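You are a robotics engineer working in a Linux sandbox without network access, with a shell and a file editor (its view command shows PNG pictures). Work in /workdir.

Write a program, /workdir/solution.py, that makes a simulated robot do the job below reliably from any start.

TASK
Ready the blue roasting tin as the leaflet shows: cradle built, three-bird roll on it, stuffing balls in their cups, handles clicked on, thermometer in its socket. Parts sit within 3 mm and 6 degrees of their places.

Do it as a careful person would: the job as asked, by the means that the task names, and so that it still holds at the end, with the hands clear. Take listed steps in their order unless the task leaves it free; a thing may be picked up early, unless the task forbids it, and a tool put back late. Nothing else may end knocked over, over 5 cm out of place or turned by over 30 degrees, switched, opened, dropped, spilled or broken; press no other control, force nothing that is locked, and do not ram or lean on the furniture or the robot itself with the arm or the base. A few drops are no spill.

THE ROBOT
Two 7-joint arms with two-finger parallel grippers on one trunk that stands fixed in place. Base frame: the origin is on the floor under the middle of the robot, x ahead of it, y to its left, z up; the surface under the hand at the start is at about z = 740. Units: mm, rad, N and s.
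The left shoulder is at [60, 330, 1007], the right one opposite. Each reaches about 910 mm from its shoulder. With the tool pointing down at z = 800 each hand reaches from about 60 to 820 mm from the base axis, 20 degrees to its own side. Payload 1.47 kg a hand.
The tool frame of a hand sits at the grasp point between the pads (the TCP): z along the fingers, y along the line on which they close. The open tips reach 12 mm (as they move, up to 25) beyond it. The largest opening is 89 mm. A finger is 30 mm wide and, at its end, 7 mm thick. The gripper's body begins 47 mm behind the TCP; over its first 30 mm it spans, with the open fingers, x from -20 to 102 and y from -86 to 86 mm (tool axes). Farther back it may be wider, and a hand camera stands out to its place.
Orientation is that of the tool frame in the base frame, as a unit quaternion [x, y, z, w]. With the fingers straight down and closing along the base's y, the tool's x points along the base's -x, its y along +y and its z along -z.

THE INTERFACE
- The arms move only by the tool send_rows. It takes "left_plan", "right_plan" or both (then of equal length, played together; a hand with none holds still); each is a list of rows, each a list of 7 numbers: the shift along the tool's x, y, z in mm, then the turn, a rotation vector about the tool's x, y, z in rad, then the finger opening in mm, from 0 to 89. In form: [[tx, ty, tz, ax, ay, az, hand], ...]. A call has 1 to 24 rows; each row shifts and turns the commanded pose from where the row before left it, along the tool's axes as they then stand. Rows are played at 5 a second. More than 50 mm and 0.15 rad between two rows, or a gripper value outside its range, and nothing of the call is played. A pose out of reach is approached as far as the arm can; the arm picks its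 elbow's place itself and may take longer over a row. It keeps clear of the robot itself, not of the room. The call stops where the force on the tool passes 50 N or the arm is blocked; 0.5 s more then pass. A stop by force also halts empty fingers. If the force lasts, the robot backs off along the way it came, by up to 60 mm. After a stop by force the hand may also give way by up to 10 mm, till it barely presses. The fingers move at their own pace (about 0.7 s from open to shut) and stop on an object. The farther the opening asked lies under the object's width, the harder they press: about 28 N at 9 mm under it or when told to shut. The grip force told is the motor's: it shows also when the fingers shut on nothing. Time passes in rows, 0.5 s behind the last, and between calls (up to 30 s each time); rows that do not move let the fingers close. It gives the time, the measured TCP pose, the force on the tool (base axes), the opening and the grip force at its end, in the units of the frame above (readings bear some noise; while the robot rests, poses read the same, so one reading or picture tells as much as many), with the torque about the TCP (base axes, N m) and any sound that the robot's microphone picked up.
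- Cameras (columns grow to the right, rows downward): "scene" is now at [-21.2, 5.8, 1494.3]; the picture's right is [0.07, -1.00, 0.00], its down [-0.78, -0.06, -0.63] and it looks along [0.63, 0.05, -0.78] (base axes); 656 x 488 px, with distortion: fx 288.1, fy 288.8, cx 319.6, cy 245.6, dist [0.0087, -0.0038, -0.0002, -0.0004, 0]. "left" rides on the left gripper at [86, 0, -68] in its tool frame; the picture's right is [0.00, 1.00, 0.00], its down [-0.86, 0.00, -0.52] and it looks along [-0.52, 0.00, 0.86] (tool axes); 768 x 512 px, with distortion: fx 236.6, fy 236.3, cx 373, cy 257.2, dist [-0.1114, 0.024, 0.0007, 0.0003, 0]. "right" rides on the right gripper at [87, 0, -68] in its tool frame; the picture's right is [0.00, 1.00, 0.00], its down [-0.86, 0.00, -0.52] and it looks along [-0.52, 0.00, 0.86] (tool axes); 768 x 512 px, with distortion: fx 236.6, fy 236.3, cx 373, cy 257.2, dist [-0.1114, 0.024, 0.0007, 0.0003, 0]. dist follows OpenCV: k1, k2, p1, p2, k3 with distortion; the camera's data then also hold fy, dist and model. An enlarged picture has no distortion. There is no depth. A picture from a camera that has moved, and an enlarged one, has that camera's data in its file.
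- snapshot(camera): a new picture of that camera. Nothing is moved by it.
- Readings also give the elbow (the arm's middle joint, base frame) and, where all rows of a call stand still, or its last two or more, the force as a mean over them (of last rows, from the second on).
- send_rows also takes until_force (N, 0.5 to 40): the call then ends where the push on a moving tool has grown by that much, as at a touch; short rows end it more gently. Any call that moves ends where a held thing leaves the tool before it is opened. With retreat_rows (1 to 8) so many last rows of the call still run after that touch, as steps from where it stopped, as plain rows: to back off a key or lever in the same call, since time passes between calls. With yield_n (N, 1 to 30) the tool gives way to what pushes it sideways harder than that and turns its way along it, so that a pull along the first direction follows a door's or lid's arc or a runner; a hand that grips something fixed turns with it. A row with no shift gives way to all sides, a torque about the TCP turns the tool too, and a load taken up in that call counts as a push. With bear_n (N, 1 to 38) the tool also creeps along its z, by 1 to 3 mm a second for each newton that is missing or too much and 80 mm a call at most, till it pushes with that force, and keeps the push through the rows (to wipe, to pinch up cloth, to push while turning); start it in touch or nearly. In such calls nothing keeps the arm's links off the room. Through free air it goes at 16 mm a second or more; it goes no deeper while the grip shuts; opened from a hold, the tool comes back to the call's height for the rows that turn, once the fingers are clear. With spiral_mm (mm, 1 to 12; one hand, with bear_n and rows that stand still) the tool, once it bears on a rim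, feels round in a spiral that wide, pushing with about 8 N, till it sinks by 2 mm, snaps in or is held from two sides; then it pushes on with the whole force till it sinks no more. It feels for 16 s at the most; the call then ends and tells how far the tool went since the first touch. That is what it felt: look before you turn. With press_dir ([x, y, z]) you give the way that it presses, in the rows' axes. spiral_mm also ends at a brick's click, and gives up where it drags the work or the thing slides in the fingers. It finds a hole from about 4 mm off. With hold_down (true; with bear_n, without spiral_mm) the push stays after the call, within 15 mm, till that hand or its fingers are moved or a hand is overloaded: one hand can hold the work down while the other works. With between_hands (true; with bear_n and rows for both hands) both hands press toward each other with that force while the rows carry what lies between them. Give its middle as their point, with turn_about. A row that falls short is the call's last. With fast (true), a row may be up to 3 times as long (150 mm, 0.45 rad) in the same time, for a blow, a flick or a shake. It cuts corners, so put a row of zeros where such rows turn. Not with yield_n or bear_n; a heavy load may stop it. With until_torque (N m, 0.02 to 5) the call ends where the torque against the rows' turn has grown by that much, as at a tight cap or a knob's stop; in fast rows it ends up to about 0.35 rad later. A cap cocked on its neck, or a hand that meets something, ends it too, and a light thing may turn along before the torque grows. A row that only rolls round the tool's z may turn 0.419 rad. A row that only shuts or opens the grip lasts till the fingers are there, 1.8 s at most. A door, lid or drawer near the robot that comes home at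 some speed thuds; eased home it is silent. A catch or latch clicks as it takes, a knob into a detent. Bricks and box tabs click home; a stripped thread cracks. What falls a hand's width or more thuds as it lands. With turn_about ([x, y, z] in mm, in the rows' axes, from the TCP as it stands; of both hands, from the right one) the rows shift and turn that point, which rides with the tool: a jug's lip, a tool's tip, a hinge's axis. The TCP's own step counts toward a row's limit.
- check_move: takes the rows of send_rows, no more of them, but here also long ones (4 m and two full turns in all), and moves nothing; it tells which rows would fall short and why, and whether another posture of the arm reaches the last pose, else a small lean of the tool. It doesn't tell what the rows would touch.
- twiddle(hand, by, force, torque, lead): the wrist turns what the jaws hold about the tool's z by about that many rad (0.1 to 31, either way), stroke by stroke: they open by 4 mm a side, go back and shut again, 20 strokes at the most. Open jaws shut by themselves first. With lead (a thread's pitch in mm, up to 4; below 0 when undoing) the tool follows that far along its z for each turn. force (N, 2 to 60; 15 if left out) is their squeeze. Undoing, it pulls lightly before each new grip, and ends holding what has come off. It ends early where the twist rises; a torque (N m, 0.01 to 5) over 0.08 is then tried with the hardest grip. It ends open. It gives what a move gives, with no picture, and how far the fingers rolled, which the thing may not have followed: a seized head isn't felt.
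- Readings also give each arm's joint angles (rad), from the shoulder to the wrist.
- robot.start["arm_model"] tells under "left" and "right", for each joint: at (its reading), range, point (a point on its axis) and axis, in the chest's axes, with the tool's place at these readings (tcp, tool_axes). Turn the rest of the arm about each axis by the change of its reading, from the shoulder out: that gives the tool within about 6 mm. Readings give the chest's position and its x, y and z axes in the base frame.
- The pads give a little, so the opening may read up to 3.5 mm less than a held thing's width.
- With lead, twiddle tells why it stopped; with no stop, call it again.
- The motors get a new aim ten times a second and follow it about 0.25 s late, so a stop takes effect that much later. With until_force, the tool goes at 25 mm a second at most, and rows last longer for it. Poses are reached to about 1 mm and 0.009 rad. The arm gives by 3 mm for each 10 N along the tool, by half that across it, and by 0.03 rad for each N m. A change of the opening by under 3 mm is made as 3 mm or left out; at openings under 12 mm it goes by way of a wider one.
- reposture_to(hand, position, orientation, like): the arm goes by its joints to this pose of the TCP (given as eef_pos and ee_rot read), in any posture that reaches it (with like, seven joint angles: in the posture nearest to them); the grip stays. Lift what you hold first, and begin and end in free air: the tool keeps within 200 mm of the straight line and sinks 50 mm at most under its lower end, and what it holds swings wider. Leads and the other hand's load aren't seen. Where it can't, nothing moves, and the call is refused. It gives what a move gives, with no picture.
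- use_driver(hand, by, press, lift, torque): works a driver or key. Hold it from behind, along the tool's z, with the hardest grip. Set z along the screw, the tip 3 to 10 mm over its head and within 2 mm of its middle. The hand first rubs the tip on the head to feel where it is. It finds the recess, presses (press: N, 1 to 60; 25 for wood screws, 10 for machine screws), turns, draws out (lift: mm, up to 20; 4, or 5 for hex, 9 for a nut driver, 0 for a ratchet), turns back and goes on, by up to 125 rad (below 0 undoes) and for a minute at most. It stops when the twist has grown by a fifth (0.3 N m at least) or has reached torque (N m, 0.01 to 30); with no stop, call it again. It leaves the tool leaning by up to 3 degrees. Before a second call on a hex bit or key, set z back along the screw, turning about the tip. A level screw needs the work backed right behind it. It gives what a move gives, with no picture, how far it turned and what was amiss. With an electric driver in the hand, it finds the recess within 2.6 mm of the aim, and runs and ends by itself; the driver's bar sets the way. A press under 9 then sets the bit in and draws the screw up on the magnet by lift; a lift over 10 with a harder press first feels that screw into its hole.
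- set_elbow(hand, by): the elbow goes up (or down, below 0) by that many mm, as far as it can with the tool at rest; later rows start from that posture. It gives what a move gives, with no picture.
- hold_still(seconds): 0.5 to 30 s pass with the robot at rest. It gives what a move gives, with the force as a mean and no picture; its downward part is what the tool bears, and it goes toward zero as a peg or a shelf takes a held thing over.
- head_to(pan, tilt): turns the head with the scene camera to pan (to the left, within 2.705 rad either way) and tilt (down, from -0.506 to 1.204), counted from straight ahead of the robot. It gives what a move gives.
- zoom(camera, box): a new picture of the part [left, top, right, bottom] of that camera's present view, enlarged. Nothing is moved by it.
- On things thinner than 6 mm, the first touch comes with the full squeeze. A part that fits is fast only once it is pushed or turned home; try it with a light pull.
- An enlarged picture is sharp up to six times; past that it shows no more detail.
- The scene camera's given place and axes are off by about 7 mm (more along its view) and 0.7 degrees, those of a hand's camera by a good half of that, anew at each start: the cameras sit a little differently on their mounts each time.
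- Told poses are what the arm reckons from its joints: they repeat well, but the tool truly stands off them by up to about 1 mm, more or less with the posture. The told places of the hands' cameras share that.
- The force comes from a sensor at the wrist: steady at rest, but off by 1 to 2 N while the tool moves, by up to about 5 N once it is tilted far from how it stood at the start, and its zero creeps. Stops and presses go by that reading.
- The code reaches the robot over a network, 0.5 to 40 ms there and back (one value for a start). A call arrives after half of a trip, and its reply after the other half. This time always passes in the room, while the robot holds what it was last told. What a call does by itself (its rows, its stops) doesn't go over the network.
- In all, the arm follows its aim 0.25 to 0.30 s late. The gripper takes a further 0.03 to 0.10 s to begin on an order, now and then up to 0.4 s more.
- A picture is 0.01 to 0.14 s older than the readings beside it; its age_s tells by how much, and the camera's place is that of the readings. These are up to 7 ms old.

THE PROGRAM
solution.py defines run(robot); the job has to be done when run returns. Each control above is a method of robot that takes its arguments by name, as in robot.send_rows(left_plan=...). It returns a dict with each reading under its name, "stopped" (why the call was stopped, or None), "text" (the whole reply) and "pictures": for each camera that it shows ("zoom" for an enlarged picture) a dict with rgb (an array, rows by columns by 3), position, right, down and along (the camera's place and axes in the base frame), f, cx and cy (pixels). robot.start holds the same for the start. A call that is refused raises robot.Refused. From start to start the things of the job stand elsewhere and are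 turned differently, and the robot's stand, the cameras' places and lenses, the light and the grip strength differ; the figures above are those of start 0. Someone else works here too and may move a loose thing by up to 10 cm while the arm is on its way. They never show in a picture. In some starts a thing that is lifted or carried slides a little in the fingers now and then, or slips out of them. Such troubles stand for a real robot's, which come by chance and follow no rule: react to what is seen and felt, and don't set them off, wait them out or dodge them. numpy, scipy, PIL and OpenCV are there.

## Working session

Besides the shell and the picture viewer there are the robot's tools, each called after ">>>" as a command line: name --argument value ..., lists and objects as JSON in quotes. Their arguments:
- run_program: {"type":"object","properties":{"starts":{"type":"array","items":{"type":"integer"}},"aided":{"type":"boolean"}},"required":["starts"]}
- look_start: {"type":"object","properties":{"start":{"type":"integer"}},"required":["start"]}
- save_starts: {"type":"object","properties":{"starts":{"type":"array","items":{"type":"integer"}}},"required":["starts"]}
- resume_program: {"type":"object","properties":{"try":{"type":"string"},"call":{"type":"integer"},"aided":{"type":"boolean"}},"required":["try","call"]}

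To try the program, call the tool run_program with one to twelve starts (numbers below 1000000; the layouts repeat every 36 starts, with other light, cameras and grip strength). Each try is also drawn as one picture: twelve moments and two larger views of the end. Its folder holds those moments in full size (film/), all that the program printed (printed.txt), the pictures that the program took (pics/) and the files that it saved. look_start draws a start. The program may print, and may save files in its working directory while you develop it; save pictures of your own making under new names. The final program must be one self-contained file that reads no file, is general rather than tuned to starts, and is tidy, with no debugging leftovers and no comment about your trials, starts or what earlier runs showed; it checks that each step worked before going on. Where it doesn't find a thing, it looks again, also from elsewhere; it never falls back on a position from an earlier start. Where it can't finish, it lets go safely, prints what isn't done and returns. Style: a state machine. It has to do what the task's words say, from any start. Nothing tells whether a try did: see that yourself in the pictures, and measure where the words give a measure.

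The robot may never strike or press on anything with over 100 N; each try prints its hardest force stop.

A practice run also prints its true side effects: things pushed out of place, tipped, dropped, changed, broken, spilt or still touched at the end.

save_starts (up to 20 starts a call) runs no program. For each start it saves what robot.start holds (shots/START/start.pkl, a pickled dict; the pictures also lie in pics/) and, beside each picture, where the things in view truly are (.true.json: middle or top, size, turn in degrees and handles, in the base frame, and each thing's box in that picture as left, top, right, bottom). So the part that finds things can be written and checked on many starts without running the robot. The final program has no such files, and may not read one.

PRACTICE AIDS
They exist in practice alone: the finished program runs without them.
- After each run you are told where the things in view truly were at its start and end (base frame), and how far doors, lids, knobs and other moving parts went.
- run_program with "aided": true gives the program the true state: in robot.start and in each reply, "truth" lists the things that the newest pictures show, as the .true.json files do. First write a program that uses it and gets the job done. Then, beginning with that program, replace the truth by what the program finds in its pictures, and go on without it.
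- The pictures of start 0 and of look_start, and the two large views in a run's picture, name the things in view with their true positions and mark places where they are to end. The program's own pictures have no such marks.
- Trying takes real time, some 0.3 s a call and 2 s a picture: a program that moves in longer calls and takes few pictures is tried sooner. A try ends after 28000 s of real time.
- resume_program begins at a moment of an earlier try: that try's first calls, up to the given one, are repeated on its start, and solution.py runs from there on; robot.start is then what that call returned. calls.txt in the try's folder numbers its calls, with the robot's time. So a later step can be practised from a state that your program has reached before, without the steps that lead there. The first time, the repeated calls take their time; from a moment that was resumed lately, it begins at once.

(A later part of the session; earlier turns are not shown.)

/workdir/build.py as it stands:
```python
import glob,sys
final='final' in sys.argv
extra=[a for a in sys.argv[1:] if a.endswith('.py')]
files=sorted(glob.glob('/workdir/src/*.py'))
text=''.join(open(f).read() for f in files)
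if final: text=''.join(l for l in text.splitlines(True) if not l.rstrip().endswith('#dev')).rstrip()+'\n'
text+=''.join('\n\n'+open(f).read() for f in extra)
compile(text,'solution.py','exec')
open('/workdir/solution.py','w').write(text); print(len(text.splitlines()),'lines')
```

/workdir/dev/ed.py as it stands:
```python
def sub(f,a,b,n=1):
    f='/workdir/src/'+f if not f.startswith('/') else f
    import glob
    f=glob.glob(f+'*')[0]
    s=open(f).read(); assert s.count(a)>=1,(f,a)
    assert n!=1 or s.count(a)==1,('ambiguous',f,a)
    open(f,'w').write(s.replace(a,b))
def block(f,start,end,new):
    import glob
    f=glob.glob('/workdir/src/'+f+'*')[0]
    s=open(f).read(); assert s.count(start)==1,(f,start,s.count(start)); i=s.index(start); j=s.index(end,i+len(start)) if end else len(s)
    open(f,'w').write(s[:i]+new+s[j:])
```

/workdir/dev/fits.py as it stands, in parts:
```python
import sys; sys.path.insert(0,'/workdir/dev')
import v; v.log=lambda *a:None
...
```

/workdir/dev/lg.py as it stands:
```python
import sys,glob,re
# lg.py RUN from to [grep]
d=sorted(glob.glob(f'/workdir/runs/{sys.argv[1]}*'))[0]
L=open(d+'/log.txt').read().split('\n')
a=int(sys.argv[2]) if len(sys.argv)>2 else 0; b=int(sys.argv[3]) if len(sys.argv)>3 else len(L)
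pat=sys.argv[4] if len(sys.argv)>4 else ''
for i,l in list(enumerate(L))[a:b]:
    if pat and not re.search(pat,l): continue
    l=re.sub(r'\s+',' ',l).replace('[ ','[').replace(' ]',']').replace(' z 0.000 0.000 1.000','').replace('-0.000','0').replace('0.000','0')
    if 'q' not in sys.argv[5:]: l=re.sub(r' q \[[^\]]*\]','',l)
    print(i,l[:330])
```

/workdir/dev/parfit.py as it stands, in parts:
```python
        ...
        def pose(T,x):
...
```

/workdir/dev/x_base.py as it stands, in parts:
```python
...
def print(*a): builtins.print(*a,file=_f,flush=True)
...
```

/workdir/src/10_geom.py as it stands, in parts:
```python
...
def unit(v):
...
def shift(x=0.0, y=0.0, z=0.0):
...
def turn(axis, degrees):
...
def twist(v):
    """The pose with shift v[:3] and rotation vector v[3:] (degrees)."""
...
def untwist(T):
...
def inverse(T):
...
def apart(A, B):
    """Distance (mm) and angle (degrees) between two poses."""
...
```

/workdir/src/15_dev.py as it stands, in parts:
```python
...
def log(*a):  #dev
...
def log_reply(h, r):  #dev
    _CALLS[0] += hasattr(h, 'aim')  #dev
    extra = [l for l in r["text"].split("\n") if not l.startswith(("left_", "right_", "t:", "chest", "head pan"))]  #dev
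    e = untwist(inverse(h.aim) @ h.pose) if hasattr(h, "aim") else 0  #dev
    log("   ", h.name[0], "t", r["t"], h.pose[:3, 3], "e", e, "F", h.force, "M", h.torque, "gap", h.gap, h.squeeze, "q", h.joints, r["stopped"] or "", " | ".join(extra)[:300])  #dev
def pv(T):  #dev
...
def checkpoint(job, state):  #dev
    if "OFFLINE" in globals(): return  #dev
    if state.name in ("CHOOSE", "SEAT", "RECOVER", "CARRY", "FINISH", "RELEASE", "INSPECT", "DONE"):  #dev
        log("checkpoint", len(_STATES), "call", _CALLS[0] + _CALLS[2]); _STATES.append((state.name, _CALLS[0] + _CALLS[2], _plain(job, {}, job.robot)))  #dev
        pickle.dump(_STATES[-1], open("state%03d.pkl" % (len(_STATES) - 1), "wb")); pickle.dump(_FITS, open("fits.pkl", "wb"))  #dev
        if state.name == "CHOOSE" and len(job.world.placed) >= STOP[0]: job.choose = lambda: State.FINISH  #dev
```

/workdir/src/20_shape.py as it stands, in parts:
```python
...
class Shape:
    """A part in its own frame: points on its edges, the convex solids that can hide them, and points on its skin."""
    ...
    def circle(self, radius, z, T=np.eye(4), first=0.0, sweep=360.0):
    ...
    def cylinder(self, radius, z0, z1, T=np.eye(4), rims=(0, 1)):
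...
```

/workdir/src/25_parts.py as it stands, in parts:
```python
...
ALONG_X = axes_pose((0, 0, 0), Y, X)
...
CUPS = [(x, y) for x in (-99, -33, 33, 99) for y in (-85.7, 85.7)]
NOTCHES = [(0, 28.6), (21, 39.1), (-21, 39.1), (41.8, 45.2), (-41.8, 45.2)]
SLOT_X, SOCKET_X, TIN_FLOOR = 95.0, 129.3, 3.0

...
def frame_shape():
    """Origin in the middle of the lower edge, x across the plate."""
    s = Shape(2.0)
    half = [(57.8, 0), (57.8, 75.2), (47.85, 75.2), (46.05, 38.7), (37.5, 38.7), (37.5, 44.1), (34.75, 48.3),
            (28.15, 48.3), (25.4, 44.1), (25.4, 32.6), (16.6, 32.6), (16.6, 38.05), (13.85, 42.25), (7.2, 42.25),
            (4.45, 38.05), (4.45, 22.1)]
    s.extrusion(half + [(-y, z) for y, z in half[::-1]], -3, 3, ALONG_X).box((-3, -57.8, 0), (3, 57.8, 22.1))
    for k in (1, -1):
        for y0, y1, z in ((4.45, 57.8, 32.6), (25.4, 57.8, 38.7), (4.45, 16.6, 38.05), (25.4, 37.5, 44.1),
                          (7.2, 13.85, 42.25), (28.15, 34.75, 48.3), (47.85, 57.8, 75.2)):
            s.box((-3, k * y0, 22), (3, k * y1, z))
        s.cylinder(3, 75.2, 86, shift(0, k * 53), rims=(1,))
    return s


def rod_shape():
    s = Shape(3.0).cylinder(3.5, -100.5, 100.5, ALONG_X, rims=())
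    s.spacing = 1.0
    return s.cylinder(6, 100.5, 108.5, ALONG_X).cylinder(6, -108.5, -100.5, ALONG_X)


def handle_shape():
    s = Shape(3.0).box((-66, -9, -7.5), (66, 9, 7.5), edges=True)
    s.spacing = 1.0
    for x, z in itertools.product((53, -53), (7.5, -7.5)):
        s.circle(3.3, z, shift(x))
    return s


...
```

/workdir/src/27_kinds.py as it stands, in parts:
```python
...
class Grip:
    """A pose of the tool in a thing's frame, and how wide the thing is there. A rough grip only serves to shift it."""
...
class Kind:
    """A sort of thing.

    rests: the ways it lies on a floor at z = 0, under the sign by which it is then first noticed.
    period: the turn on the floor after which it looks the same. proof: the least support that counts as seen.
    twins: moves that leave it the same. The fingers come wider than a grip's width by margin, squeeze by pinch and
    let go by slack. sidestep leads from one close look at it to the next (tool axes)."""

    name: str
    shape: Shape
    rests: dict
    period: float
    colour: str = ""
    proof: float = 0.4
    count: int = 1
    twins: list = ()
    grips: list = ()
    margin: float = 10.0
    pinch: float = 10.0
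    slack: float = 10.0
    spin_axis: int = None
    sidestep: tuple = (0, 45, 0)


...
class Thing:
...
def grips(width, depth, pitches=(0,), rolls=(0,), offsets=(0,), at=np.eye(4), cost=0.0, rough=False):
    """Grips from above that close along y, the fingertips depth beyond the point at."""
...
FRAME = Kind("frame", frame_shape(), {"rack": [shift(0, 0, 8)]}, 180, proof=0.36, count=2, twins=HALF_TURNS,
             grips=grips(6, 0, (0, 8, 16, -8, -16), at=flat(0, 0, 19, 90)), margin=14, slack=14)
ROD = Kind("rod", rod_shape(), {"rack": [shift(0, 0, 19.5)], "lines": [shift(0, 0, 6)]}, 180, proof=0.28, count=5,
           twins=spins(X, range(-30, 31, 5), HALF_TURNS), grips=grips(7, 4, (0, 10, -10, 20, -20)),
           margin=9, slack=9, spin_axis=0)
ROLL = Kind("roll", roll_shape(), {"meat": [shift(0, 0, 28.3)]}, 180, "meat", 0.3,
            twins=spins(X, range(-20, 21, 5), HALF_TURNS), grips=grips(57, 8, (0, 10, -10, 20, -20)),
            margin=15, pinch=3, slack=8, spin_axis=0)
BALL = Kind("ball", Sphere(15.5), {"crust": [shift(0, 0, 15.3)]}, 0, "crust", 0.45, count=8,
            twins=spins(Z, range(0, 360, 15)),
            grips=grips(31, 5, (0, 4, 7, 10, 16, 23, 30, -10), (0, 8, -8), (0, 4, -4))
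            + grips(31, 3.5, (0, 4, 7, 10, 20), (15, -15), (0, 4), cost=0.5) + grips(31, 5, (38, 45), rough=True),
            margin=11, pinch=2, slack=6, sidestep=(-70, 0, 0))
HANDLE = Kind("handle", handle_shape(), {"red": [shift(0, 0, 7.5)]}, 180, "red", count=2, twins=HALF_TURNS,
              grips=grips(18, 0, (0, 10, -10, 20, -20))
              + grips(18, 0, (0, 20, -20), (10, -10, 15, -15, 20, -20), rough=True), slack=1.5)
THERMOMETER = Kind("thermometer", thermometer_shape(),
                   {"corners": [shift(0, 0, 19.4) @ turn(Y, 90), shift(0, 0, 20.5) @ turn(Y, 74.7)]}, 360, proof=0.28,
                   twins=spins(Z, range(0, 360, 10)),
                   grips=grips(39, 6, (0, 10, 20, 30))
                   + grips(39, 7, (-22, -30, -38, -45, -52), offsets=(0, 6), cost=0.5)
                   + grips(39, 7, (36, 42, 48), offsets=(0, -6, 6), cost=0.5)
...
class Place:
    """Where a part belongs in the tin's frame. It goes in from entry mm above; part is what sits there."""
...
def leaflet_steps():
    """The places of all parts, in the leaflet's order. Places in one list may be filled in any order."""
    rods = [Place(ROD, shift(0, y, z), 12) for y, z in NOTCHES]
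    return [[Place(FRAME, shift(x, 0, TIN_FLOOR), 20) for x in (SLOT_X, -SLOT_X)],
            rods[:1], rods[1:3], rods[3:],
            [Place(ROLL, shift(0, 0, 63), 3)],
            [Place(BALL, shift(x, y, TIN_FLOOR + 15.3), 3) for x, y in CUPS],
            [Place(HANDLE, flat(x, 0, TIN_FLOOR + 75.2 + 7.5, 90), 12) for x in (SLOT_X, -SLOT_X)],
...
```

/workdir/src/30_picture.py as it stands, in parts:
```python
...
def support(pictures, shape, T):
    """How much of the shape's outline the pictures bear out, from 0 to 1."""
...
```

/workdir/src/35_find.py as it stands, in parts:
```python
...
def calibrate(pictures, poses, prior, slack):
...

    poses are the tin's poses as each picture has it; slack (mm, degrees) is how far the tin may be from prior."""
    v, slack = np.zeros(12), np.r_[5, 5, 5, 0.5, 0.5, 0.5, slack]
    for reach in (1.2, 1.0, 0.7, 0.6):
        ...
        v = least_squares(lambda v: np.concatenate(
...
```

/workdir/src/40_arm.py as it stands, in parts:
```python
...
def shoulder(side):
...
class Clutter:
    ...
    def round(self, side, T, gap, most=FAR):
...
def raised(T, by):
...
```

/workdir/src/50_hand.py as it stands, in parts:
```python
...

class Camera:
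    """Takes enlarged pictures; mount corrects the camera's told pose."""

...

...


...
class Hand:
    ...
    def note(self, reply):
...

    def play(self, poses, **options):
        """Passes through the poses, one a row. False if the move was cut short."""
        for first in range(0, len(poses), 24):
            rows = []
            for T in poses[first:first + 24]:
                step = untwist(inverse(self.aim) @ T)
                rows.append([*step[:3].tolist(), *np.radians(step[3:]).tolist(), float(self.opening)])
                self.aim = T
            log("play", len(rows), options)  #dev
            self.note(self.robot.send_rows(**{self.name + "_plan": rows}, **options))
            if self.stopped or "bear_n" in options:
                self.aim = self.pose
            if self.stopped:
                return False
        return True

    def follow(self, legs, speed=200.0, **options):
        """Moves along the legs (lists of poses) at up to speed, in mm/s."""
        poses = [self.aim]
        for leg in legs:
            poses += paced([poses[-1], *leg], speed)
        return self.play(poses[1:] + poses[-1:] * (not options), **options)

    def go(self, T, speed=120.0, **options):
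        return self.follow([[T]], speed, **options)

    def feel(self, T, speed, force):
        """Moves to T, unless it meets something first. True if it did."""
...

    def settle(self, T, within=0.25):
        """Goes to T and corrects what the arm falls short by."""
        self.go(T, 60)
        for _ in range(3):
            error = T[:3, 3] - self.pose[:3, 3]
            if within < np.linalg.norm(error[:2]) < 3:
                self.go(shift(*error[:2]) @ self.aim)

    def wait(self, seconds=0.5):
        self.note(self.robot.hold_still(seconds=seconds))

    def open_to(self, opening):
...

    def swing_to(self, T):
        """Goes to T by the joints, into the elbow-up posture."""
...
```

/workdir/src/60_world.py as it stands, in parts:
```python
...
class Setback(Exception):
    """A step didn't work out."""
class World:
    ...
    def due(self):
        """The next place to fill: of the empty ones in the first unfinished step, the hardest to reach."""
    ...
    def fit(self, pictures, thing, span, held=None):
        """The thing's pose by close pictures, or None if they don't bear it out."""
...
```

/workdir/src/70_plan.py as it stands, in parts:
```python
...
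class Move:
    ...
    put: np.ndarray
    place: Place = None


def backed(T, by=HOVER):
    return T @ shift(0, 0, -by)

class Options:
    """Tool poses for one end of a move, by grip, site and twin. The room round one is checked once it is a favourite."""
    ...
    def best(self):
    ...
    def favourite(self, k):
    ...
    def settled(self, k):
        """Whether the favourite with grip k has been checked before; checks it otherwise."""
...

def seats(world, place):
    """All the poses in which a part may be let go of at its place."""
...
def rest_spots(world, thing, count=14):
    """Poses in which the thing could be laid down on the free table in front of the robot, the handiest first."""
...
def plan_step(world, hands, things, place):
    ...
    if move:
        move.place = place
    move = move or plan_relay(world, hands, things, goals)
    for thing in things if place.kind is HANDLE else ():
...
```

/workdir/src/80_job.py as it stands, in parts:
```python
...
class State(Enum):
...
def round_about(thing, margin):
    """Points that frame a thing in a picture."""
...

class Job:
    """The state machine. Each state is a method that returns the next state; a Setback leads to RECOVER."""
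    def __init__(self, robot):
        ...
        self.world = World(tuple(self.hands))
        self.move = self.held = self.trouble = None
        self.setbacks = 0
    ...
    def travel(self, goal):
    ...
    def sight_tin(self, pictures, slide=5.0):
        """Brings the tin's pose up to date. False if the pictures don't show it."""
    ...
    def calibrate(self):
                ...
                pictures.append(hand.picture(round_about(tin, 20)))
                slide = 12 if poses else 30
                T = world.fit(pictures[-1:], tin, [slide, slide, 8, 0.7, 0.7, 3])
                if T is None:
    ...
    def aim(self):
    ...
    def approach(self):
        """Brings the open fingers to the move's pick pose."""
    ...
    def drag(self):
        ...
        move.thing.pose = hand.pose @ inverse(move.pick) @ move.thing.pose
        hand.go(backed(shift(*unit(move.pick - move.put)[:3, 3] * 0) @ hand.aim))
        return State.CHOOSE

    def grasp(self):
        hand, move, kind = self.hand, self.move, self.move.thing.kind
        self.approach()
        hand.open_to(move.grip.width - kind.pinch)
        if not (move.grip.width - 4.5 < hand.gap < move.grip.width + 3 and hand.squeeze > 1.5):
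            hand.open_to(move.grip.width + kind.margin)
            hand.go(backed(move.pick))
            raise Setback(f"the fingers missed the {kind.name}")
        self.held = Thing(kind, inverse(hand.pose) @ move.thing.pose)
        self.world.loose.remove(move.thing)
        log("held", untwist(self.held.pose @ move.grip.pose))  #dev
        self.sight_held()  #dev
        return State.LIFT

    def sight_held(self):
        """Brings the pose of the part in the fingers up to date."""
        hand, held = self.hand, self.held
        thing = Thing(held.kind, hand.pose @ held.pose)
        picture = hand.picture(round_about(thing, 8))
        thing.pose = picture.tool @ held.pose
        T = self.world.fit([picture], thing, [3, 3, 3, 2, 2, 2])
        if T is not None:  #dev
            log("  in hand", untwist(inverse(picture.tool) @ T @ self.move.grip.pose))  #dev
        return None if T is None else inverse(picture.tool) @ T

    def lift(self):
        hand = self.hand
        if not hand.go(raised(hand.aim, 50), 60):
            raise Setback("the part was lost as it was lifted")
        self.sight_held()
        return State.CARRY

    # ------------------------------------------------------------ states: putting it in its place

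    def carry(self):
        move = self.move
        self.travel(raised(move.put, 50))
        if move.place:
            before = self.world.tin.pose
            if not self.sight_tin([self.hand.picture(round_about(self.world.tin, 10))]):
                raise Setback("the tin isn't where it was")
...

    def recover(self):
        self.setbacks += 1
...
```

View /workdir/m1.png

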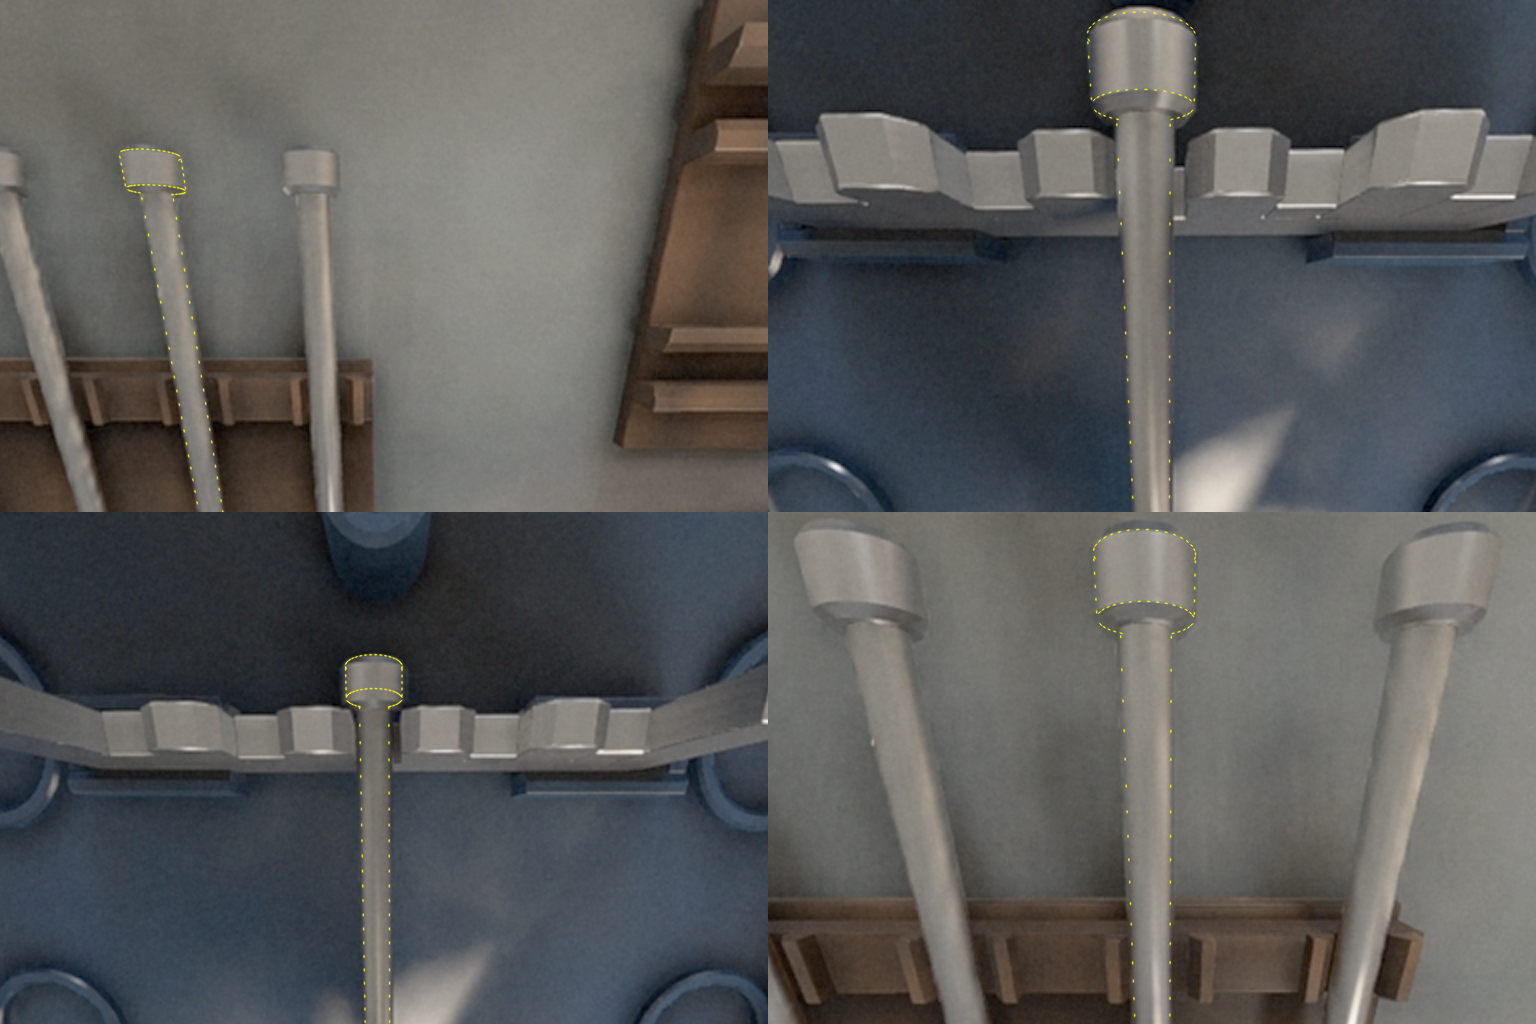

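```bash
cd /workdir && python3 - <<'EOF'
import sys; sys.path.insert(0,'/workdir/dev')
from ed import *
block('25','def rod_shape','def handle_shape','''def rod_shape():
    s = Shape(3.0).cylinder(3.25, -101, 101, ALONG_X, rims=())
    s.spacing = 1.0
    return s.cylinder(5.9, 101.6, 107.4, ALONG_X).cylinder(5.9, -107.4, -101.6, ALONG_X)


''')
sub('25','NOTCHES = [(0, 28.6), (21, 39.1), (-21, 39.1), (41.8, 45.2), (-41.8, 45.2)]','NOTCHES = [(0, 25.4), (21, 35.9), (-21, 35.9), (41.8, 42.0), (-41.8, 42.0)]')
sub('25','95.0, 129.3, 3.0','95.0, 129.3, 4.0')
sub('25','s.cylinder(3, 75.2, 86, shift(0, k * 53), rims=(1,))','s.cylinder(3, 75.2, 86, shift(0, k * 53), rims=(1,)).circle(2, 87, shift(0, k * 53))')
sub('27','Place(ROD, shift(0, y, z), 12)','Place(ROD, shift(0, y, TIN_FLOOR + z), 14)')
sub('27','shift(0, 0, 63), 3)','shift(0, 0, TIN_FLOOR + 60), 3)')
sub('27','grips(7, 4,','grips(6.5, 4,')
sub('35','np.r_[5, 5, 5, 0.5, 0.5, 0.5, slack]','np.r_[6, 6, 12, 0.7, 0.7, 0.7, slack]')
block('50','    def play(self','    def follow(','''    def play(self, poses, **options):
        """Passes through the poses, one a row. False if the move was cut short."""
        for first in range(0, len(poses), 24):
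            path = [self.aim, *poses[first:first + 24]]
            steps = [untwist(inverse(A) @ B) for A, B in zip(path, path[1:])]
            rows = [[*step[:3].tolist(), *np.radians(step[3:]).tolist(), float(self.opening)] for step in steps]
            log("play", len(rows), options)  #dev
            self.aim = path[-1]  #dev
            self.note(self.robot.send_rows(**{self.name + "_plan": rows}, **options))
            self.aim = path[-1]
            if self.stopped:
                passed = (A @ twist(step * share) for A, step in zip(path, steps) for share in np.linspace(0, 1, 21))
                self.aim = min(passed, key=lambda T: sum(apart(T, self.pose)))
            if self.stopped or "until_force" not in options:
                self.track()
            if self.stopped:
                return False
        return True

    def track(self):
        """Rows are relative, so aim can drift from what the arm is really told: this keeps it near the measured pose."""
        error = untwist(inverse(self.aim) @ self.pose).reshape(2, 3)
        excess = (np.linalg.norm(error, axis=1, keepdims=True) - [[1.0], [0.55]]).clip(0)
        self.aim = self.aim @ twist((unit(error) * excess).ravel())

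''')
sub('50','''        self.aim = self.pose
        return not self.stopped
''','''        self.aim = self.pose if self.stopped else T
        return not self.stopped
''')
block('50','    def settle(self','    def wait(','''    def settle(self, T, within=0.25):
        """Goes to T and corrects what the arm falls short by sideways."""
        self.go(T, 60)
        for _ in range(4):
            error = T[:2, 3] - self.pose[:2, 3]
            if np.linalg.norm(error) > within:
                self.go(shift(*0.8 * error) @ self.aim)

''')
# plan: putting with the real grip
sub('70','def seats(world, place):','''def plan_put(world, hand, held, width, goals):
    """The best of the goal poses for a thing that the hand holds (its pose in the tool frame), or None."""
    clutter = world.clutter()
    puts = Options(hand, [Grip(inverse(held.pose), width, 0.0, False)], np.array(goals)[None], lambda _: clutter,
                   held.kind.slack)
    while np.isfinite(puts.best()[0]):
        if puts.settled(0):
            return goals[puts.favourite(0)[2]]
    return None


def seats(world, place):''')
block('80','    def grasp(self):','    def recover(self):','''    def grasp(self):
        hand, move, kind = self.hand, self.move, self.move.thing.kind
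        self.approach()
        hand.open_to(move.grip.width - kind.pinch)
        if not self.gripping():
            hand.open_to(move.grip.width + kind.margin)
            hand.go(backed(move.pick))
            raise Setback(f"the fingers missed the {kind.name}")
        self.held = Thing(kind, inverse(hand.pose) @ move.pick @ inverse(move.grip.pose))
        log("held", untwist(self.held.pose @ move.grip.pose))  #dev
        self.held.pose[1, 3] = inverse(move.grip.pose)[1, 3]
        self.world.loose.remove(move.thing)
        return State.LIFT

    def gripping(self):
        return -4.5 < self.hand.gap - self.move.grip.width < 3 and self.hand.squeeze > 1.5

    def sight_held(self):
        """Brings the pose of the part in the fingers up to date, and tells how far it has slid (mm or degrees)."""
        hand, held = self.hand, self.held
        if not self.gripping():
            raise Setback(f"the {held.kind.name} has slipped out of the fingers")
        picture = hand.picture(round_about(Thing(held.kind, hand.pose @ held.pose), 8))
        thing, axes = Thing(held.kind, picture.tool @ held.pose), np.abs(held.pose[:3, :3].T)
        T = self.world.fit([picture], thing, np.r_[axes @ (4, 1.5, 4), axes @ (0.7, 3, 0.7)])
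        if T is None:
            raise Setback(f"the {held.kind.name} doesn't show in the fingers")
        held.pose = inverse(picture.tool) @ T
        log("  in hand", untwist(held.pose @ self.move.grip.pose))  #dev
        return max(apart(thing.pose, T))

    def lift(self):
        hand = self.hand
        if not hand.go(raised(hand.aim, 50), 60):
            raise Setback("the part was lost as it was lifted")
        self.sight_held()
        return State.CARRY

    # ------------------------------------------------------------ states: putting it in its place

    def carry(self):
        world, hand, move, held = self.world, self.hand, self.move, self.held
        move.place = world.due()
        goal = plan_put(world, hand, held, move.grip.width, seats(world, move.place))
        if goal is None:
            planned = move.put @ inverse(move.grip.pose)
            spots = [planned] if move.shifts else rest_spots(world, Thing(held.kind, planned))
            move.place = None
            goal = plan_put(world, hand, held, move.grip.width, [T @ twin for T in spots for twin in held.kind.twins])
        if goal is None:
            raise Setback(f"there is nowhere to put the {held.kind.name}")
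        self.travel(raised(goal @ inverse(held.pose), 50))
        if move.place:
            on_tin = inverse(world.tin.pose) @ goal
            if not self.sight_tin([hand.picture(round_about(world.tin, 10))]):
                raise Setback("the tin isn't where it was")
            goal = world.tin.pose @ on_tin
        if self.sight_held() > 2.5:
            return State.CARRY
        move.put = goal @ inverse(held.pose)
        return State.SEAT

    def seat(self):
        hand, move, kind = self.hand, self.move, self.held.kind
        entry = move.place.entry if move.place else 3
        hand.settle(raised(move.put, entry + 4))
        log("seat error", untwist(inverse(move.put) @ raised(hand.pose, -entry - 4)))  #dev
        hand.feel(raised(hand.aim, -entry - 5.5), 3 if kind in (BALL, ROLL) else 6, 2.5)
        height = hand.pose[2, 3] - move.put[2, 3]
        log("seat height", height)  #dev
        if move.place and kind in (FRAME, HANDLE, THERMOMETER) and (height > 2 or kind is HANDLE):
            hand.play([hand.aim] * 3, bear_n=25.0 if kind is HANDLE else 12.0, spiral_mm=3.0,
                      press_dir=(-Z @ hand.aim[:3, :3]).tolist())
            log("seat height", hand.pose[2, 3] - move.put[2, 3])  #dev
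        return State.RELEASE

    def release(self):
        hand, move = self.hand, self.move
        move.thing.pose = hand.pose @ self.held.pose
        hand.open_to(move.grip.width + self.held.kind.slack)
        self.held = None
        hand.go(backed(hand.aim, 25), 40)
        hand.go(backed(hand.aim, 45))
        return State.CHECK

    def check(self):
        world, move, thing = self.world, self.move, self.move.thing
        if not move.place:
            world.loose.append(thing)
            return State.CHOOSE
        move.place.part = thing
        thing.pose = world.tin.pose @ move.place.pose
        pictures = [self.hand.picture(round_about(world.tin, 10)), self.hand.picture(round_about(thing, 10))]
        self.sight_tin(pictures[:1])
        T = world.fit(pictures[1:], thing, [4, 4, 4, 3, 3, 3] if thing.kind is not BALL else [5, 5, 0.3, 0, 0, 0])
        log("placed", thing.kind.name, None if T is None else untwist(inverse(thing.pose) @ T))  #dev
        return State.CHOOSE

''')
sub('70','''    place: Place = None


def backed''','''    place: Place = None
    shifts: bool = True


def backed''')
sub('70','        move.place = place\n','        move.place, move.shifts = place, False\n')
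sub('80','slide, slide, 8, 0.7','slide, slide, 16, 0.7')
sub('80','slide = 12 if poses else 30','slide = 16 if poses else 32')
sub('80','''        hand.go(backed(shift(*unit(move.pick - move.put)[:3, 3] * 0) @ hand.aim))
''','''        hand.go(backed(hand.aim))
''')
sub('15','''job.choose = lambda: State.FINISH''','''Job.choose = lambda s: State.FINISH''')
EOF
python3 build.py
```

```text
1851 lines
```

>>> run_program --starts '[0]'

```text
start 0: the program ran to its end; ended at 351 s after 217 calls; force stops 0; side effects: none; picture: runs/010_start0/film.png
truly, at the start (base frame, mm): blue roasting tin middle [665.0, 60.0, 758.0], turned -90.0 degrees; cradle frame middle [574.0, 318.0, 791.0], turned -95.0 degrees; cradle frame middle [570.0, 270.0, 791.0], turned -95.0 degrees; cradle rod middle [710.0, 375.0, 759.0], turned -95.0 degrees; cradle rod middle [742.0, 372.0, 759.0], turned -95.0 degrees; cradle rod middle [774.0, 370.0, 759.0], turned -95.0 degrees; cradle rod middle [805.0, 367.0, 759.0], turned -95.0 degrees; cradle rod middle [837.0, 365.0, 759.0], turned -95.0 degrees; three-bird roll middle [734.0, -254.0, 772.0], turned -90.0 degrees; stuffing ball middle [621.0, -170.0, 759.0], turned 67.0 degrees; stuffing ball middle [471.0, -71.0, 755.0], turned -67.0 degrees; stuffing ball middle [434.0, -275.0, 755.0], turned 153.0 degrees; stuffing ball middle [603.0, -287.0, 759.0], turned -13.0 degrees; stuffing ball middle [508.0, -317.0, 755.0], turned 102.0 degrees; stuffing ball middle [846.0, -225.0, 755.0], turned -126.0 degrees; stuffing ball middle [453.0, -191.0, 755.0], turned -87.0 degrees
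truly, at the end (base frame, mm): blue roasting tin middle [659.0, 61.0, 758.0], turned -91.0 degrees; cradle frame middle [662.0, 156.0, 787.0], turned -92.0 degrees; cradle frame middle [657.0, -34.0, 787.0], turned -92.0 degrees; cradle rod middle [681.0, 61.0, 780.0], turned -92.0 degrees; cradle rod middle [660.0, 61.0, 770.0], turned -92.0 degrees; cradle rod middle [639.0, 62.0, 780.0], turned -91.0 degrees; cradle rod middle [702.0, 61.0, 786.0], turned -91.0 degrees; cradle rod middle [618.0, 63.0, 786.0], turned -91.0 degrees; three-bird roll middle [733.0, -253.0, 773.0], turned -90.0 degrees; stuffing ball middle [621.0, -170.0, 759.0], turned 67.0 degrees; stuffing ball middle [471.0, -71.0, 755.0], turned -67.0 degrees; stuffing ball middle [434.0, -275.0, 755.0], turned 153.0 degrees; stuffing ball middle [603.0, -287.0, 759.0], turned -13.0 degrees; stuffing ball middle [508.0, -317.0, 755.0], turned 102.0 degrees; stuffing ball middle [846.0, -225.0, 755.0], turned -126.0 degrees; stuffing ball middle [453.0, -191.0, 755.0], turned -87.0 degrees
setback in LIFT the part was lost as it was lifted
```

```bash
cd /workdir; python3 dev/lg.py 010 60 900 '^(  fit tin|move|held|  in hand|seat|placed|SET|REF)' | cut -c1-130 | sed 's/ moved.*proof/ p/' | tail -52; python3 dev/lg.py 010 0 2000 | tail -32 | head -24 | cut -c1-420 | sed 's/left joints allow.*\]//;s/right joints allow.*\]//'
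```

```text
224  fit tin (659.0 59.7 739.9 yaw -91.1 z -0.002 0.003 1.000) p 0.71
226 placed frame [0.19 1.74 1.03 0.3 -0.06 -0.65]
229 move left rod (739.9 371.3 780.2 yaw -94.3 z 0 0 -1.000) -> (658.9 59.9 790.0 yaw -91.1 z 0.002 -0.003 -1.000) True
246 held [-0.27 0.79 -0.84 0. 0.01 -0.26]
252  in hand [2.34 0.9 0.22 -0. -1.96 -0.35]
261  fit tin (658.3 59.7 739.9 yaw -91.1 z 0 0.001 1.000) p 0.72
264  in hand [1.45 1.03 -1.51 -0. -1.18 -0.36]
277 seat error [1.17 0.68 -0.13 -0.08 -0.05 0.7]
280 seat height 3.25
292  fit tin (658.7 59.9 739.9 yaw -91.1 z -0.001 0 1.000) p 0.73
294 placed rod [0.3 0.57 -0.81 -0. 1.38 -0.89]
297 move left rod (708.0 373.7 780.2 yaw -94.3 z 0 0 -1.000) -> (679.6 59.5 800.5 yaw -91.1 z 0.001 0 -1.000) True
313 held [-0.13 0.43 -0.05 -0.16 -0.01 -0.26]
319  in hand [2.12 0.82 0.69 -0.17 -1.78 -0.27]
325  fit tin (658.9 59.6 739.8 yaw -91.3 z -0.001 0.003 1.000) p 0.73
328  in hand [0.89 0.98 -1.97 -0.16 -0.9 -0.3]
334  fit tin (658.2 59.7 739.6 yaw -91.1 z 0 0.005 1.000) p 0.73
337  in hand [0.73 1.09 -3.06 -0.16 -1.1 -0.35]
350 seat error [0. -0.66 0.96 0.23 -0.32 0.52]
353 seat height 4.24
365  fit tin (658.6 59.6 739.9 yaw -91.1 z -0.001 0.001 1.000) p 0.75
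367 placed rod [0.05 0.78 -0.12 0. 0.58 -0.67]
370 move left rod (770.0 369.0 780.1 yaw -94.3 z 0.087 -0.007 -0.996) -> (637.6 60.0 800.5 yaw -91.1 z 0.001 -0.001 -1.000) True
386 held [-0.19 -0.07 -0.57 0.12 -0.22 -0.23]
392  in hand [1.53 0.92 0.43 0.12 -1.7 -0.23]
398  fit tin (658.4 59.8 740.2 yaw -91.1 z 0 0 1.000) p 0.71
401  in hand [0.78 0.98 -1.84 0.12 -1.1 -0.22]
414 seat error [-0.35 -0.23 0.01 0.18 0.02 -0.21]
417 seat height 1.9
429  fit tin (658.6 60.0 740.4 yaw -91.1 z 0 0 1.000) p 0.76
431 placed rod [0.16 1.67 -0.14 0. 0.34 0.]
434 move left rod (800.2 366.7 779.9 yaw -94.3 z 0.173 -0.013 -0.985) -> (698.6 59.2 807.0 yaw -91.1 z 0.087 -0.001 -0.996) True
450 held [-0.41 0.64 -0.11 0.03 -0.01 0.12]
456  in hand [0.91 0.54 0.82 0.03 -0.93 0.]
462  fit tin (658.4 59.7 739.5 yaw -91.1 z -0.002 0.007 1.000) p 0.72
465  in hand [0.67 0.98 0.14 0.03 -0.9 -0.22]
478 seat error [-1.06 0.35 0.13 -0.06 -0.18 -0.19]
481 seat height 3.71
493  fit tin (658.6 59.5 740.2 yaw -91.1 z -0.001 0 1.000) p 0.71
495 placed rod [-0.33 1.11 1.68 -0. 1.88 0.29]
498 move left rod (830.3 364.4 779.5 yaw -94.3 z 0.258 -0.020 -0.966) -> (616.7 60.4 806.8 yaw -91.1 z 0.001 0 -1.000) True
514 held [-0.11 0.41 -0.28 -0.19 0.28 -0.02]
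520  in hand [0.51 0.09 0.12 -0.19 -0.1 0.12]
528  fit tin (658.4 60.2 740.3 yaw -91.1 z 0 0 1.000) p 0.74
531  in hand [-0.31 0.57 -1.28 -0.19 0.38 -0.02]
544 seat error [0.2 0.23 0.28 0.06 -0.01 0.06]
547 seat height 0.22
559  fit tin (658.4 60.1 739.9 yaw -91.1 z 0.001 0.001 1.000) p 0.72
561 placed rod [0.13 1.32 0.87 0. 2.46 0.12]
564 move right roll (735.4 -254.0 785.7 yaw 90.1 z 0 0 -1.000) -> (657.3 60.2 817.2 yaw 88.9 z 0.086 -0.003 -0.996) True
582 held [-0.95 -0.48 0.74 0.08 -0.19 -0.42]
586 SETBACK the part was lost as it was lifted
560  fit rod (618.0 60.8 786.8 yaw -91.0 z 0 -0.042 0.999) moved [0.13 1.32 0.87 0. 2.46 0.12] proof 0.65
561 placed rod [0.13 1.32 0.87 0. 2.46 0.12]
562 == CHOOSE
563 checkpoint 29 call 208
564 move right roll (735.4 -254.0 785.7 yaw 90.1 z 0 0 -1.000) -> (657.3 60.2 817.2 yaw 88.9 z 0.086 -0.003 -0.996) True
565 == AIM
566 play 18 {}
567  l t 339.1 [230.4 359.9 1200.4] e [0.4 0.1 -0.4 -0.23 0. -0.11] F [-0.4 0.6 0.7] M [-0.08 -0.07 -0.02] gap 16.0 0.1 
568 play 17 {}
569  r t 343.1 [692.2 -254.4 857.2] e [-0.3 1.76 -1.47 -0.16 0.16 0.1] F [0.5 -0.5 -0.1] M [0.07 0.08 0.] gap 72.0 0.0 
570  zoom 72 [242, 68, 728, 392]
571 play 6 {}
572  r t 345.0 [736.1 -254.6 857.2] e [-0.57 0.66 -1.47 -0.16 0.16 0.26] F [0.7 -0.1 0.3] M [0.01 0.1 0.] gap 72.0 0.0 
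573  zoom 73 [127, 72, 606, 391]
574  fit roll (734.8 -253.9 774.1 yaw 90.3 z 0 0.016 1.000) moved [0.16 0.62 1.75 -0. 0.92 0.16] proof 0.64
575 == GRASP
576 play 6 {}
577  r t 347.2 [735.6 -253. 820.2] e [0.13 0.78 -0.73 -0.24 0.03 0.42] F [0.7 -0.1 0.1] M [0.01 0.1 0.] gap 72.0 0.0 
578 play 7 {'until_force': 5}
579  r t 349.1 [735.7 -252.8 787.7] e [0.85 0.88 -0.24 -0.08 0.19 0.42] F [0.6 -0.3 0.3] M [0.04 0.08 0.01] gap 72.0 0.1 
580 play 1 {}
581  r t 350.1 [735.3 -252.7 788.2] e [0.94 0.48 -0.74 -0.08 0.19 0.42] F [-0.3 -0.4 1.1] M [0.06 0.14 0.02] gap 54.8 2.7 
582 held [-0.95 -0.48 0.74 0.08 -0.19 -0.42]
583 == LIFT
```

```bash
cd /workdir && sed -i "s/    if 'q' not in/    l=re.sub(r'(left|right) joints allow[^\\\\]]*\\\\]','',l)\n    if 'q' not in/" dev/lg.py; python3 dev/lg.py 010 584 588; python3 dev/lg.py 010 92 228 '^(  fit|held|  in hand|seat|placed|SET|REF)' | cut -c1-150; python3 dev/lg.py 010 128 160 '^(play|    [lr])' | cut -c1-250
```

```text
584 play 6 {}
585  r t 351.4 [735.7 -253.7 810.5] e [0.17 0.77 27.14 -0.16 0.11 0.42] F [0.9 -0.2 0.2] M [0.03 0.13 0.] gap 54.0 0.1 stopped in row 3 (right hand): the held thing left the tool; the commanded pose is now the measured one  | stopped in row 3 (right hand): the held thing left the tool; the commanded pose is now the measured one
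586 SETBACK the part was lost as it was lifted
587 == RECOVER
103  fit frame (569.9 269.3 747.7 yaw 84.7 z -0.003 0.002 1.000) moved [0.41 -1.56 -0.26 -0.18 0.08 -0.01] proof 0.64
111 held [0.28 -0.06 -0.41 -0.21 -0.16 0.32]
116  fit frame (570.1 269.9 798.8 yaw -94.9 z 0.015 0.005 1.000) moved [1.04 0.32 1.18 -0.74 0.01 0.43] proof 0.82
117  in hand [1.15 0.88 -1.59 -0.2 -0.9 -0.11]
123  fit tin (664.3 59.9 739.7 yaw -89.7 z -0.001 0.003 1.000) moved [0.08 -0.78 -0.33 0.04 -0.19 0.07] proof 0.74
125  fit frame (665.9 -33.2 793.3 yaw -89.6 z 0 0.012 1.000) moved [0.33 -0.22 0.02 -0.1 -0.19 0.03] proof 0.71
126  in hand [1.01 1.07 -1.61 -0.39 -0.99 -0.14]
139 seat error [-0.38 -0.29 -0.18 0.14 -0.12 -0.21]
142 seat height 16.77
145 seat height 0.47
157  fit tin (660.5 59.1 739.8 yaw -90.9 z -0.001 0.004 1.000) moved [0.77 -3.77 -0.16 0.08 -0.2 -1.21] proof 0.72
158  fit frame (660.1 -36.3 744.6 yaw -91.6 z -0.004 0.003 1.000) moved [0.35 1.16 0.47 0.16 0.06 -0.69] proof 0.72
159 placed frame [0.35 1.16 0.47 0.16 0.06 -0.69]
170  fit frame (574.6 316.9 747.4 yaw 84.6 z -0.002 0.004 1.000) moved [0.3 -1.85 -0.63 -0.11 0.25 -0.15] proof 0.63
178 held [-1.32 -0.18 -0.84 -0.25 0.11 -0.33]
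183  fit frame (574.1 317.4 799.0 yaw -95.4 z 0.006 0.004 1.000) moved [1.24 -0.07 1.38 -0.43 0.13 0.04] proof 0.83
184  in hand [-1.06 1.15 -2.23 -0.12 -0.32 -0.37]
190  fit tin (661.4 58.9 739.8 yaw -90.9 z -0.001 0.004 1.000) moved [0.19 0.88 -0.24 0.04 -0.21 0.01] proof 0.74
192  fit frame (660.6 155.2 792.5 yaw -91.5 z -0.003 0.005 1.000) moved [0.12 -0.6 0.13 -0.25 -0.05 0.03] proof 0.68
193  in hand [-1.47 1.23 -2.36 -0.17 -0.57 -0.39]
206 seat error [-0.02 -0.16 0.04 0.04 0.08 0.5]
209 seat height 19.86
212 seat height 1.16
224  fit tin (659.0 59.7 739.9 yaw -91.1 z -0.002 0.003 1.000) moved [-0.78 -2.41 -0.1 0.11 -0.19 -0.17] proof 0.71
225  fit frame (662.5 154.5 744.6 yaw -91.8 z -0.007 0.005 1.000) moved [0.19 1.74 1.03 0.3 -0.06 -0.65] proof 0.75
226 placed frame [0.19 1.74 1.03 0.3 -0.06 -0.65]
129 play 4 {}
130  l t 91.6 [664.8 -33.1 810.4] e [1.12 -0.79 -0.35 0.03 -0.12 -0.21] F [-0.2 1.3 -0.4] M [-0.15 -0.01 -0.01] gap 6.1 28.0 
131 play 2 {}
132  l t 92.6 [663.5 -34.5 809.9] e [0.37 0.21 0.24 0.14 -0.12 -0.21] F [0.1 0.4 -0.5] M [-0.06 0. -0.01] gap 6.1 27.5 
133 play 2 {}
134  l t 93.5 [663.6 -34.4 809.8] e [0.32 0.59 0.34 0.14 -0.12 -0.21] F [0.1 0.6 -0.5] M [-0.1 0. -0.01] gap 6.1 27.8 
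135 play 2 {}
136  l t 94.5 [664.4 -33.3 810.4] e [1.06 -0.1 -0.24 0.14 -0.12 -0.21] F [-0.4 0.6 -0.5] M [-0.09 -0.06 -0.01] gap 6.1 27.6 
137 play 2 {}
138  l t 95.4 [663.3 -33.6 810.2] e [0.44 -0.27 -0.03 0.14 -0.12 -0.21] F [-0.2 0.5 -0.6] M [-0.09 -0.03 -0.01] gap 6.1 27.8 
140 play 22 {'until_force': 2.5}
141  l t 97.7 [663. -35.4 802.8] e [0.46 1.47 -18.14 0.02 -0.23 0.13] F [0. -2.1 -1.3] M [-0.18 0.01 -0.11] gap 6.1 27.6 stopped in row 9 (left hand): the force on the tool changed by as much as was asked; the commanded pose now lies on the row's lin
143 play 3 {'bear_n': 12.0, 'spiral_mm': 3.0, 'press_dir': [-0.01803984741335255, 0.0035545201051936383, 0.9998309503571714]}
144  l t 115.9 [658.1 -36.5 786.5] e [-5.11 2.14 16.2 -0.46 0.35 2.53] F [-1.3 -2.1 8.] M [-0.14 -0.08 0.59] gap 6.3 27.7  | the left tool went since the first touch: [-5.8, -1.1, -0.8]
148 play 1 {}
149  l t 117.7 [658.1 -36.3 786.4] e [-0.31 -0.07 1.05 -0.09 0.07 0.08] F [-0.2 0.6 0.5] M [-0.1 -0.03 -0.02] gap 19.9 0.1 
150 play 5 {}
151  l t 119.2 [655.7 -34.8 804.4] e [-2.32 -1.45 7.9 0.22 -0.51 1.68] F [-0.2 0.6 0.4] M [-0.09 -0.04 -0.01] gap 19.9 0.1 
152 play 6 {}
153  l t 121.0 [654.8 -35. 849.4] e [-0.41 0.03 0.94 0.07 -0.16 0.52] F [-0.4 0.6 0.3] M [-0.08 -0.07 -0.01] gap 19.9 0.0 
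```

```bash
cd /workdir && python3 - <<'EOF'
import sys; sys.path.insert(0,'/workdir/dev')
from ed import *
sub('50','''    def swing_to(self, T):''','''    def grip(self, width, force):
        """Shuts the fingers on a thing of about that width, so that they press with about that force."""
        self.open_to(width - force / PINCH_RATE)
        if force < FULL_PINCH:
            if self.squeeze < 1:
                self.open_to(self.opening - 3)
            if abs(self.squeeze - force) > 0.15 * force:
                opening = self.opening - (force - self.squeeze) / PINCH_RATE
                self.open_to(self.gap + 2.5)
                self.open_to(opening)

    def swing_to(self, T):''')
sub('50','class Camera:','''PINCH_RATE, FULL_PINCH = 3.2, 28.0


class Camera:''')
sub('27','''The fingers come wider than a grip's width by margin, squeeze by pinch and
    let go by slack.''','''The fingers come wider than a grip's width by margin, squeeze with pinch (N) and
    let go by slack.''')
sub('27','    pinch: float = 10.0\n','    pinch: float = 32.0\n')
sub('27','margin=15, pinch=3,','margin=15, pinch=12,')
sub('27','margin=11, pinch=2,','margin=11, pinch=5,')
sub('27','grips(57, 8,','grips(55.5, 8,')
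block('80','    def grasp(self):','    def lift(self):','''    def grasp(self):
        hand, move, kind = self.hand, self.move, self.move.thing.kind
        self.approach()
        hand.grip(move.grip.width, kind.pinch)
        if not self.gripping():
            hand.open_to(move.grip.width + kind.margin)
            hand.go(backed(move.pick))
            raise Setback(f"the fingers missed the {kind.name}")
        self.held = held = Thing(kind, inverse(hand.pose) @ move.pick @ inverse(move.grip.pose))
        log("held", untwist(self.held.pose @ move.grip.pose))  #dev
        held.pose[1, 3] = inverse(move.grip.pose)[1, 3]
        if kind in (FRAME, HANDLE):
            held.pose[:3, :3] = squared_up(held.pose[:3, :3])
        self.world.loose.remove(move.thing)
        self.seen = self.fit_held(self.picture_held(), held.pose, (2.5, 1.5, 2.5), (0.7, 1.5, 0.7))
        return State.LIFT

    def gripping(self):
        return -4.5 < self.hand.gap - self.move.grip.width < 3 and self.hand.squeeze > 1.5

    def picture_held(self):
        return self.hand.picture(round_about(Thing(self.held.kind, self.hand.pose @ self.held.pose), 10))

    def fit_held(self, picture, pose, slides, turns):
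        """The held part's pose in the tool frame as the picture has it, within slides and turns (tool axes) of pose."""
        axes = np.abs(pose[:3, :3].T).round(1)
        T = self.world.fit([picture], Thing(self.held.kind, picture.tool @ pose), np.r_[axes @ slides, axes @ turns])
        if T is not None: log("  in hand", untwist(inverse(picture.tool) @ T @ self.move.grip.pose))  #dev
        return pose if T is None else inverse(picture.tool) @ T

    def has_slid(self):
        """Whether the held part has moved in the fingers since it was last seen; if so, its pose is corrected."""
        held = self.held
        if not self.gripping():
            raise Setback(f"the {held.kind.name} has slipped out of the fingers")
        picture = self.picture_held()
        near = self.fit_held(picture, self.seen, (5, 0, 5), (0, 5, 0))
        if held.kind is BALL:
            now = near if apart(near, self.seen)[0] > 1.0 else self.seen
        else:
            far = self.fit_held(picture, self.seen, (15, 0, 15), (0, 25, 0))
            proofs = [support([picture], held.kind.shape, picture.tool @ pose) for pose in (self.seen, near, far)]
            log("  slid?", np.round(proofs, 2))  #dev
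            now = (self.seen, near, far)[np.argmax(proofs - np.array([0, 0.08, 0.13]))]
        if now is self.seen:
            return False
        log("SLID", untwist(now @ inverse(self.seen))); print("slid", held.kind.name, untwist(now @ inverse(self.seen)).round(1))  #dev
        held.pose, self.seen = now @ inverse(self.seen) @ held.pose, now
        return True

''')
sub('80','''        self.sight_held()
        return State.CARRY''','''        self.has_slid()
        return State.CARRY''')
sub('80','if self.sight_held() > 2.5:','if self.has_slid():')
sub('80','''        goal = plan_put(world, hand, held, move.grip.width, seats(world, move.place))
''','''        goal = None if move.grip.rough else plan_put(world, hand, held, move.grip.width, seats(world, move.place))
''')
sub('80','self.move = self.held = self.trouble = None','self.move = self.held = self.seen = self.trouble = None')
sub('80','class Job:','''def squared_up(R):
    """The turn R (tool frame) of a flat-sided part, once the pads have pressed its faces flat against them."""
    normal = R[:, np.abs(R[1]).argmax()]
    return Rotation.from_rotvec(np.cross(normal * np.sign(normal[1]), Y)).as_matrix() @ R


class Job:''')
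block('80','    def seat(self):','    def release(self):','''    def seat(self):
        hand, move, kind = self.hand, self.move, self.held.kind
        entry = move.place.entry if move.place else 3
        if move.place and kind is FRAME:
            self.tip_in()
        else:
            hand.settle(raised(move.put, entry + 4))
            log("seat error", untwist(inverse(move.put) @ raised(hand.pose, -entry - 4)))  #dev
        bottom = raised(hand.aim, move.put[2, 3] - hand.aim[2, 3] - 1.5)
        hand.feel(bottom, *{BALL: (3, 2), ROLL: (3, 3)}.get(kind, (6, 6)))
        log("seat height", hand.pose[2, 3] - move.put[2, 3])  #dev
        if move.place and kind is HANDLE:
            hand.feel(raised(bottom, -12), 4, 28)
            log("seat height", hand.pose[2, 3] - move.put[2, 3])  #dev
        return State.RELEASE

    def tip_in(self):
        """Enters a frame in its slot: one corner first, along to the slot's end, and then the other corner."""
        hand, held = self.hand, self.held
        frame = self.move.put @ held.pose
        end = -np.sign(frame[:3, 1] @ (frame[:3, 3] - shoulder(hand.side)))

        def tool(inset, height, tilt):
            corner = shift(0, end * 57.8)
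            return frame @ corner @ shift(0, -end * inset, height) @ turn(X, -end * tilt) @ inverse(held.pose @ corner)

        hand.settle(tool(2.5, 23, 3.5), 0.6)
        correction = hand.aim @ inverse(tool(2.5, 23, 3.5))
        if hand.feel(correction @ tool(2.5, 14.5, 3.5), 6, 6):
            raise Setback("the frame doesn't enter its slot")
        hand.feel(correction @ tool(-1.5, 14.5, 3.5), 3, 2.5)
        correction = shift(*(hand.aim[:3, 3] - tool(0, 14.5, 3.5)[:3, 3]))
        hand.feel(correction @ tool(0, 14.5, 0), 6, 6)
        log("tipped in", correction[:3, 3], hand.pose[2, 3] - self.move.put[2, 3])  #dev

''')
sub('15','''    extra = [l for l in r["text"].split("\\n") if not l.startswith(("left_", "right_", "t:", "chest", "head pan"))]''','''    extra = [l for l in r["text"].split("\\n") if not l.startswith(("left_", "right_", "t:", "chest", "head pan", "left joints al", "right joints al", "stopped in"))]''')
sub('15','"q", h.joints, r["stopped"] or ""','"q", "[" + " ".join("%.3f" % a for a in h.joints) + "]", (r["stopped"] or "")[:90]')
EOF
python3 build.py
```

```text
1911 lines
```

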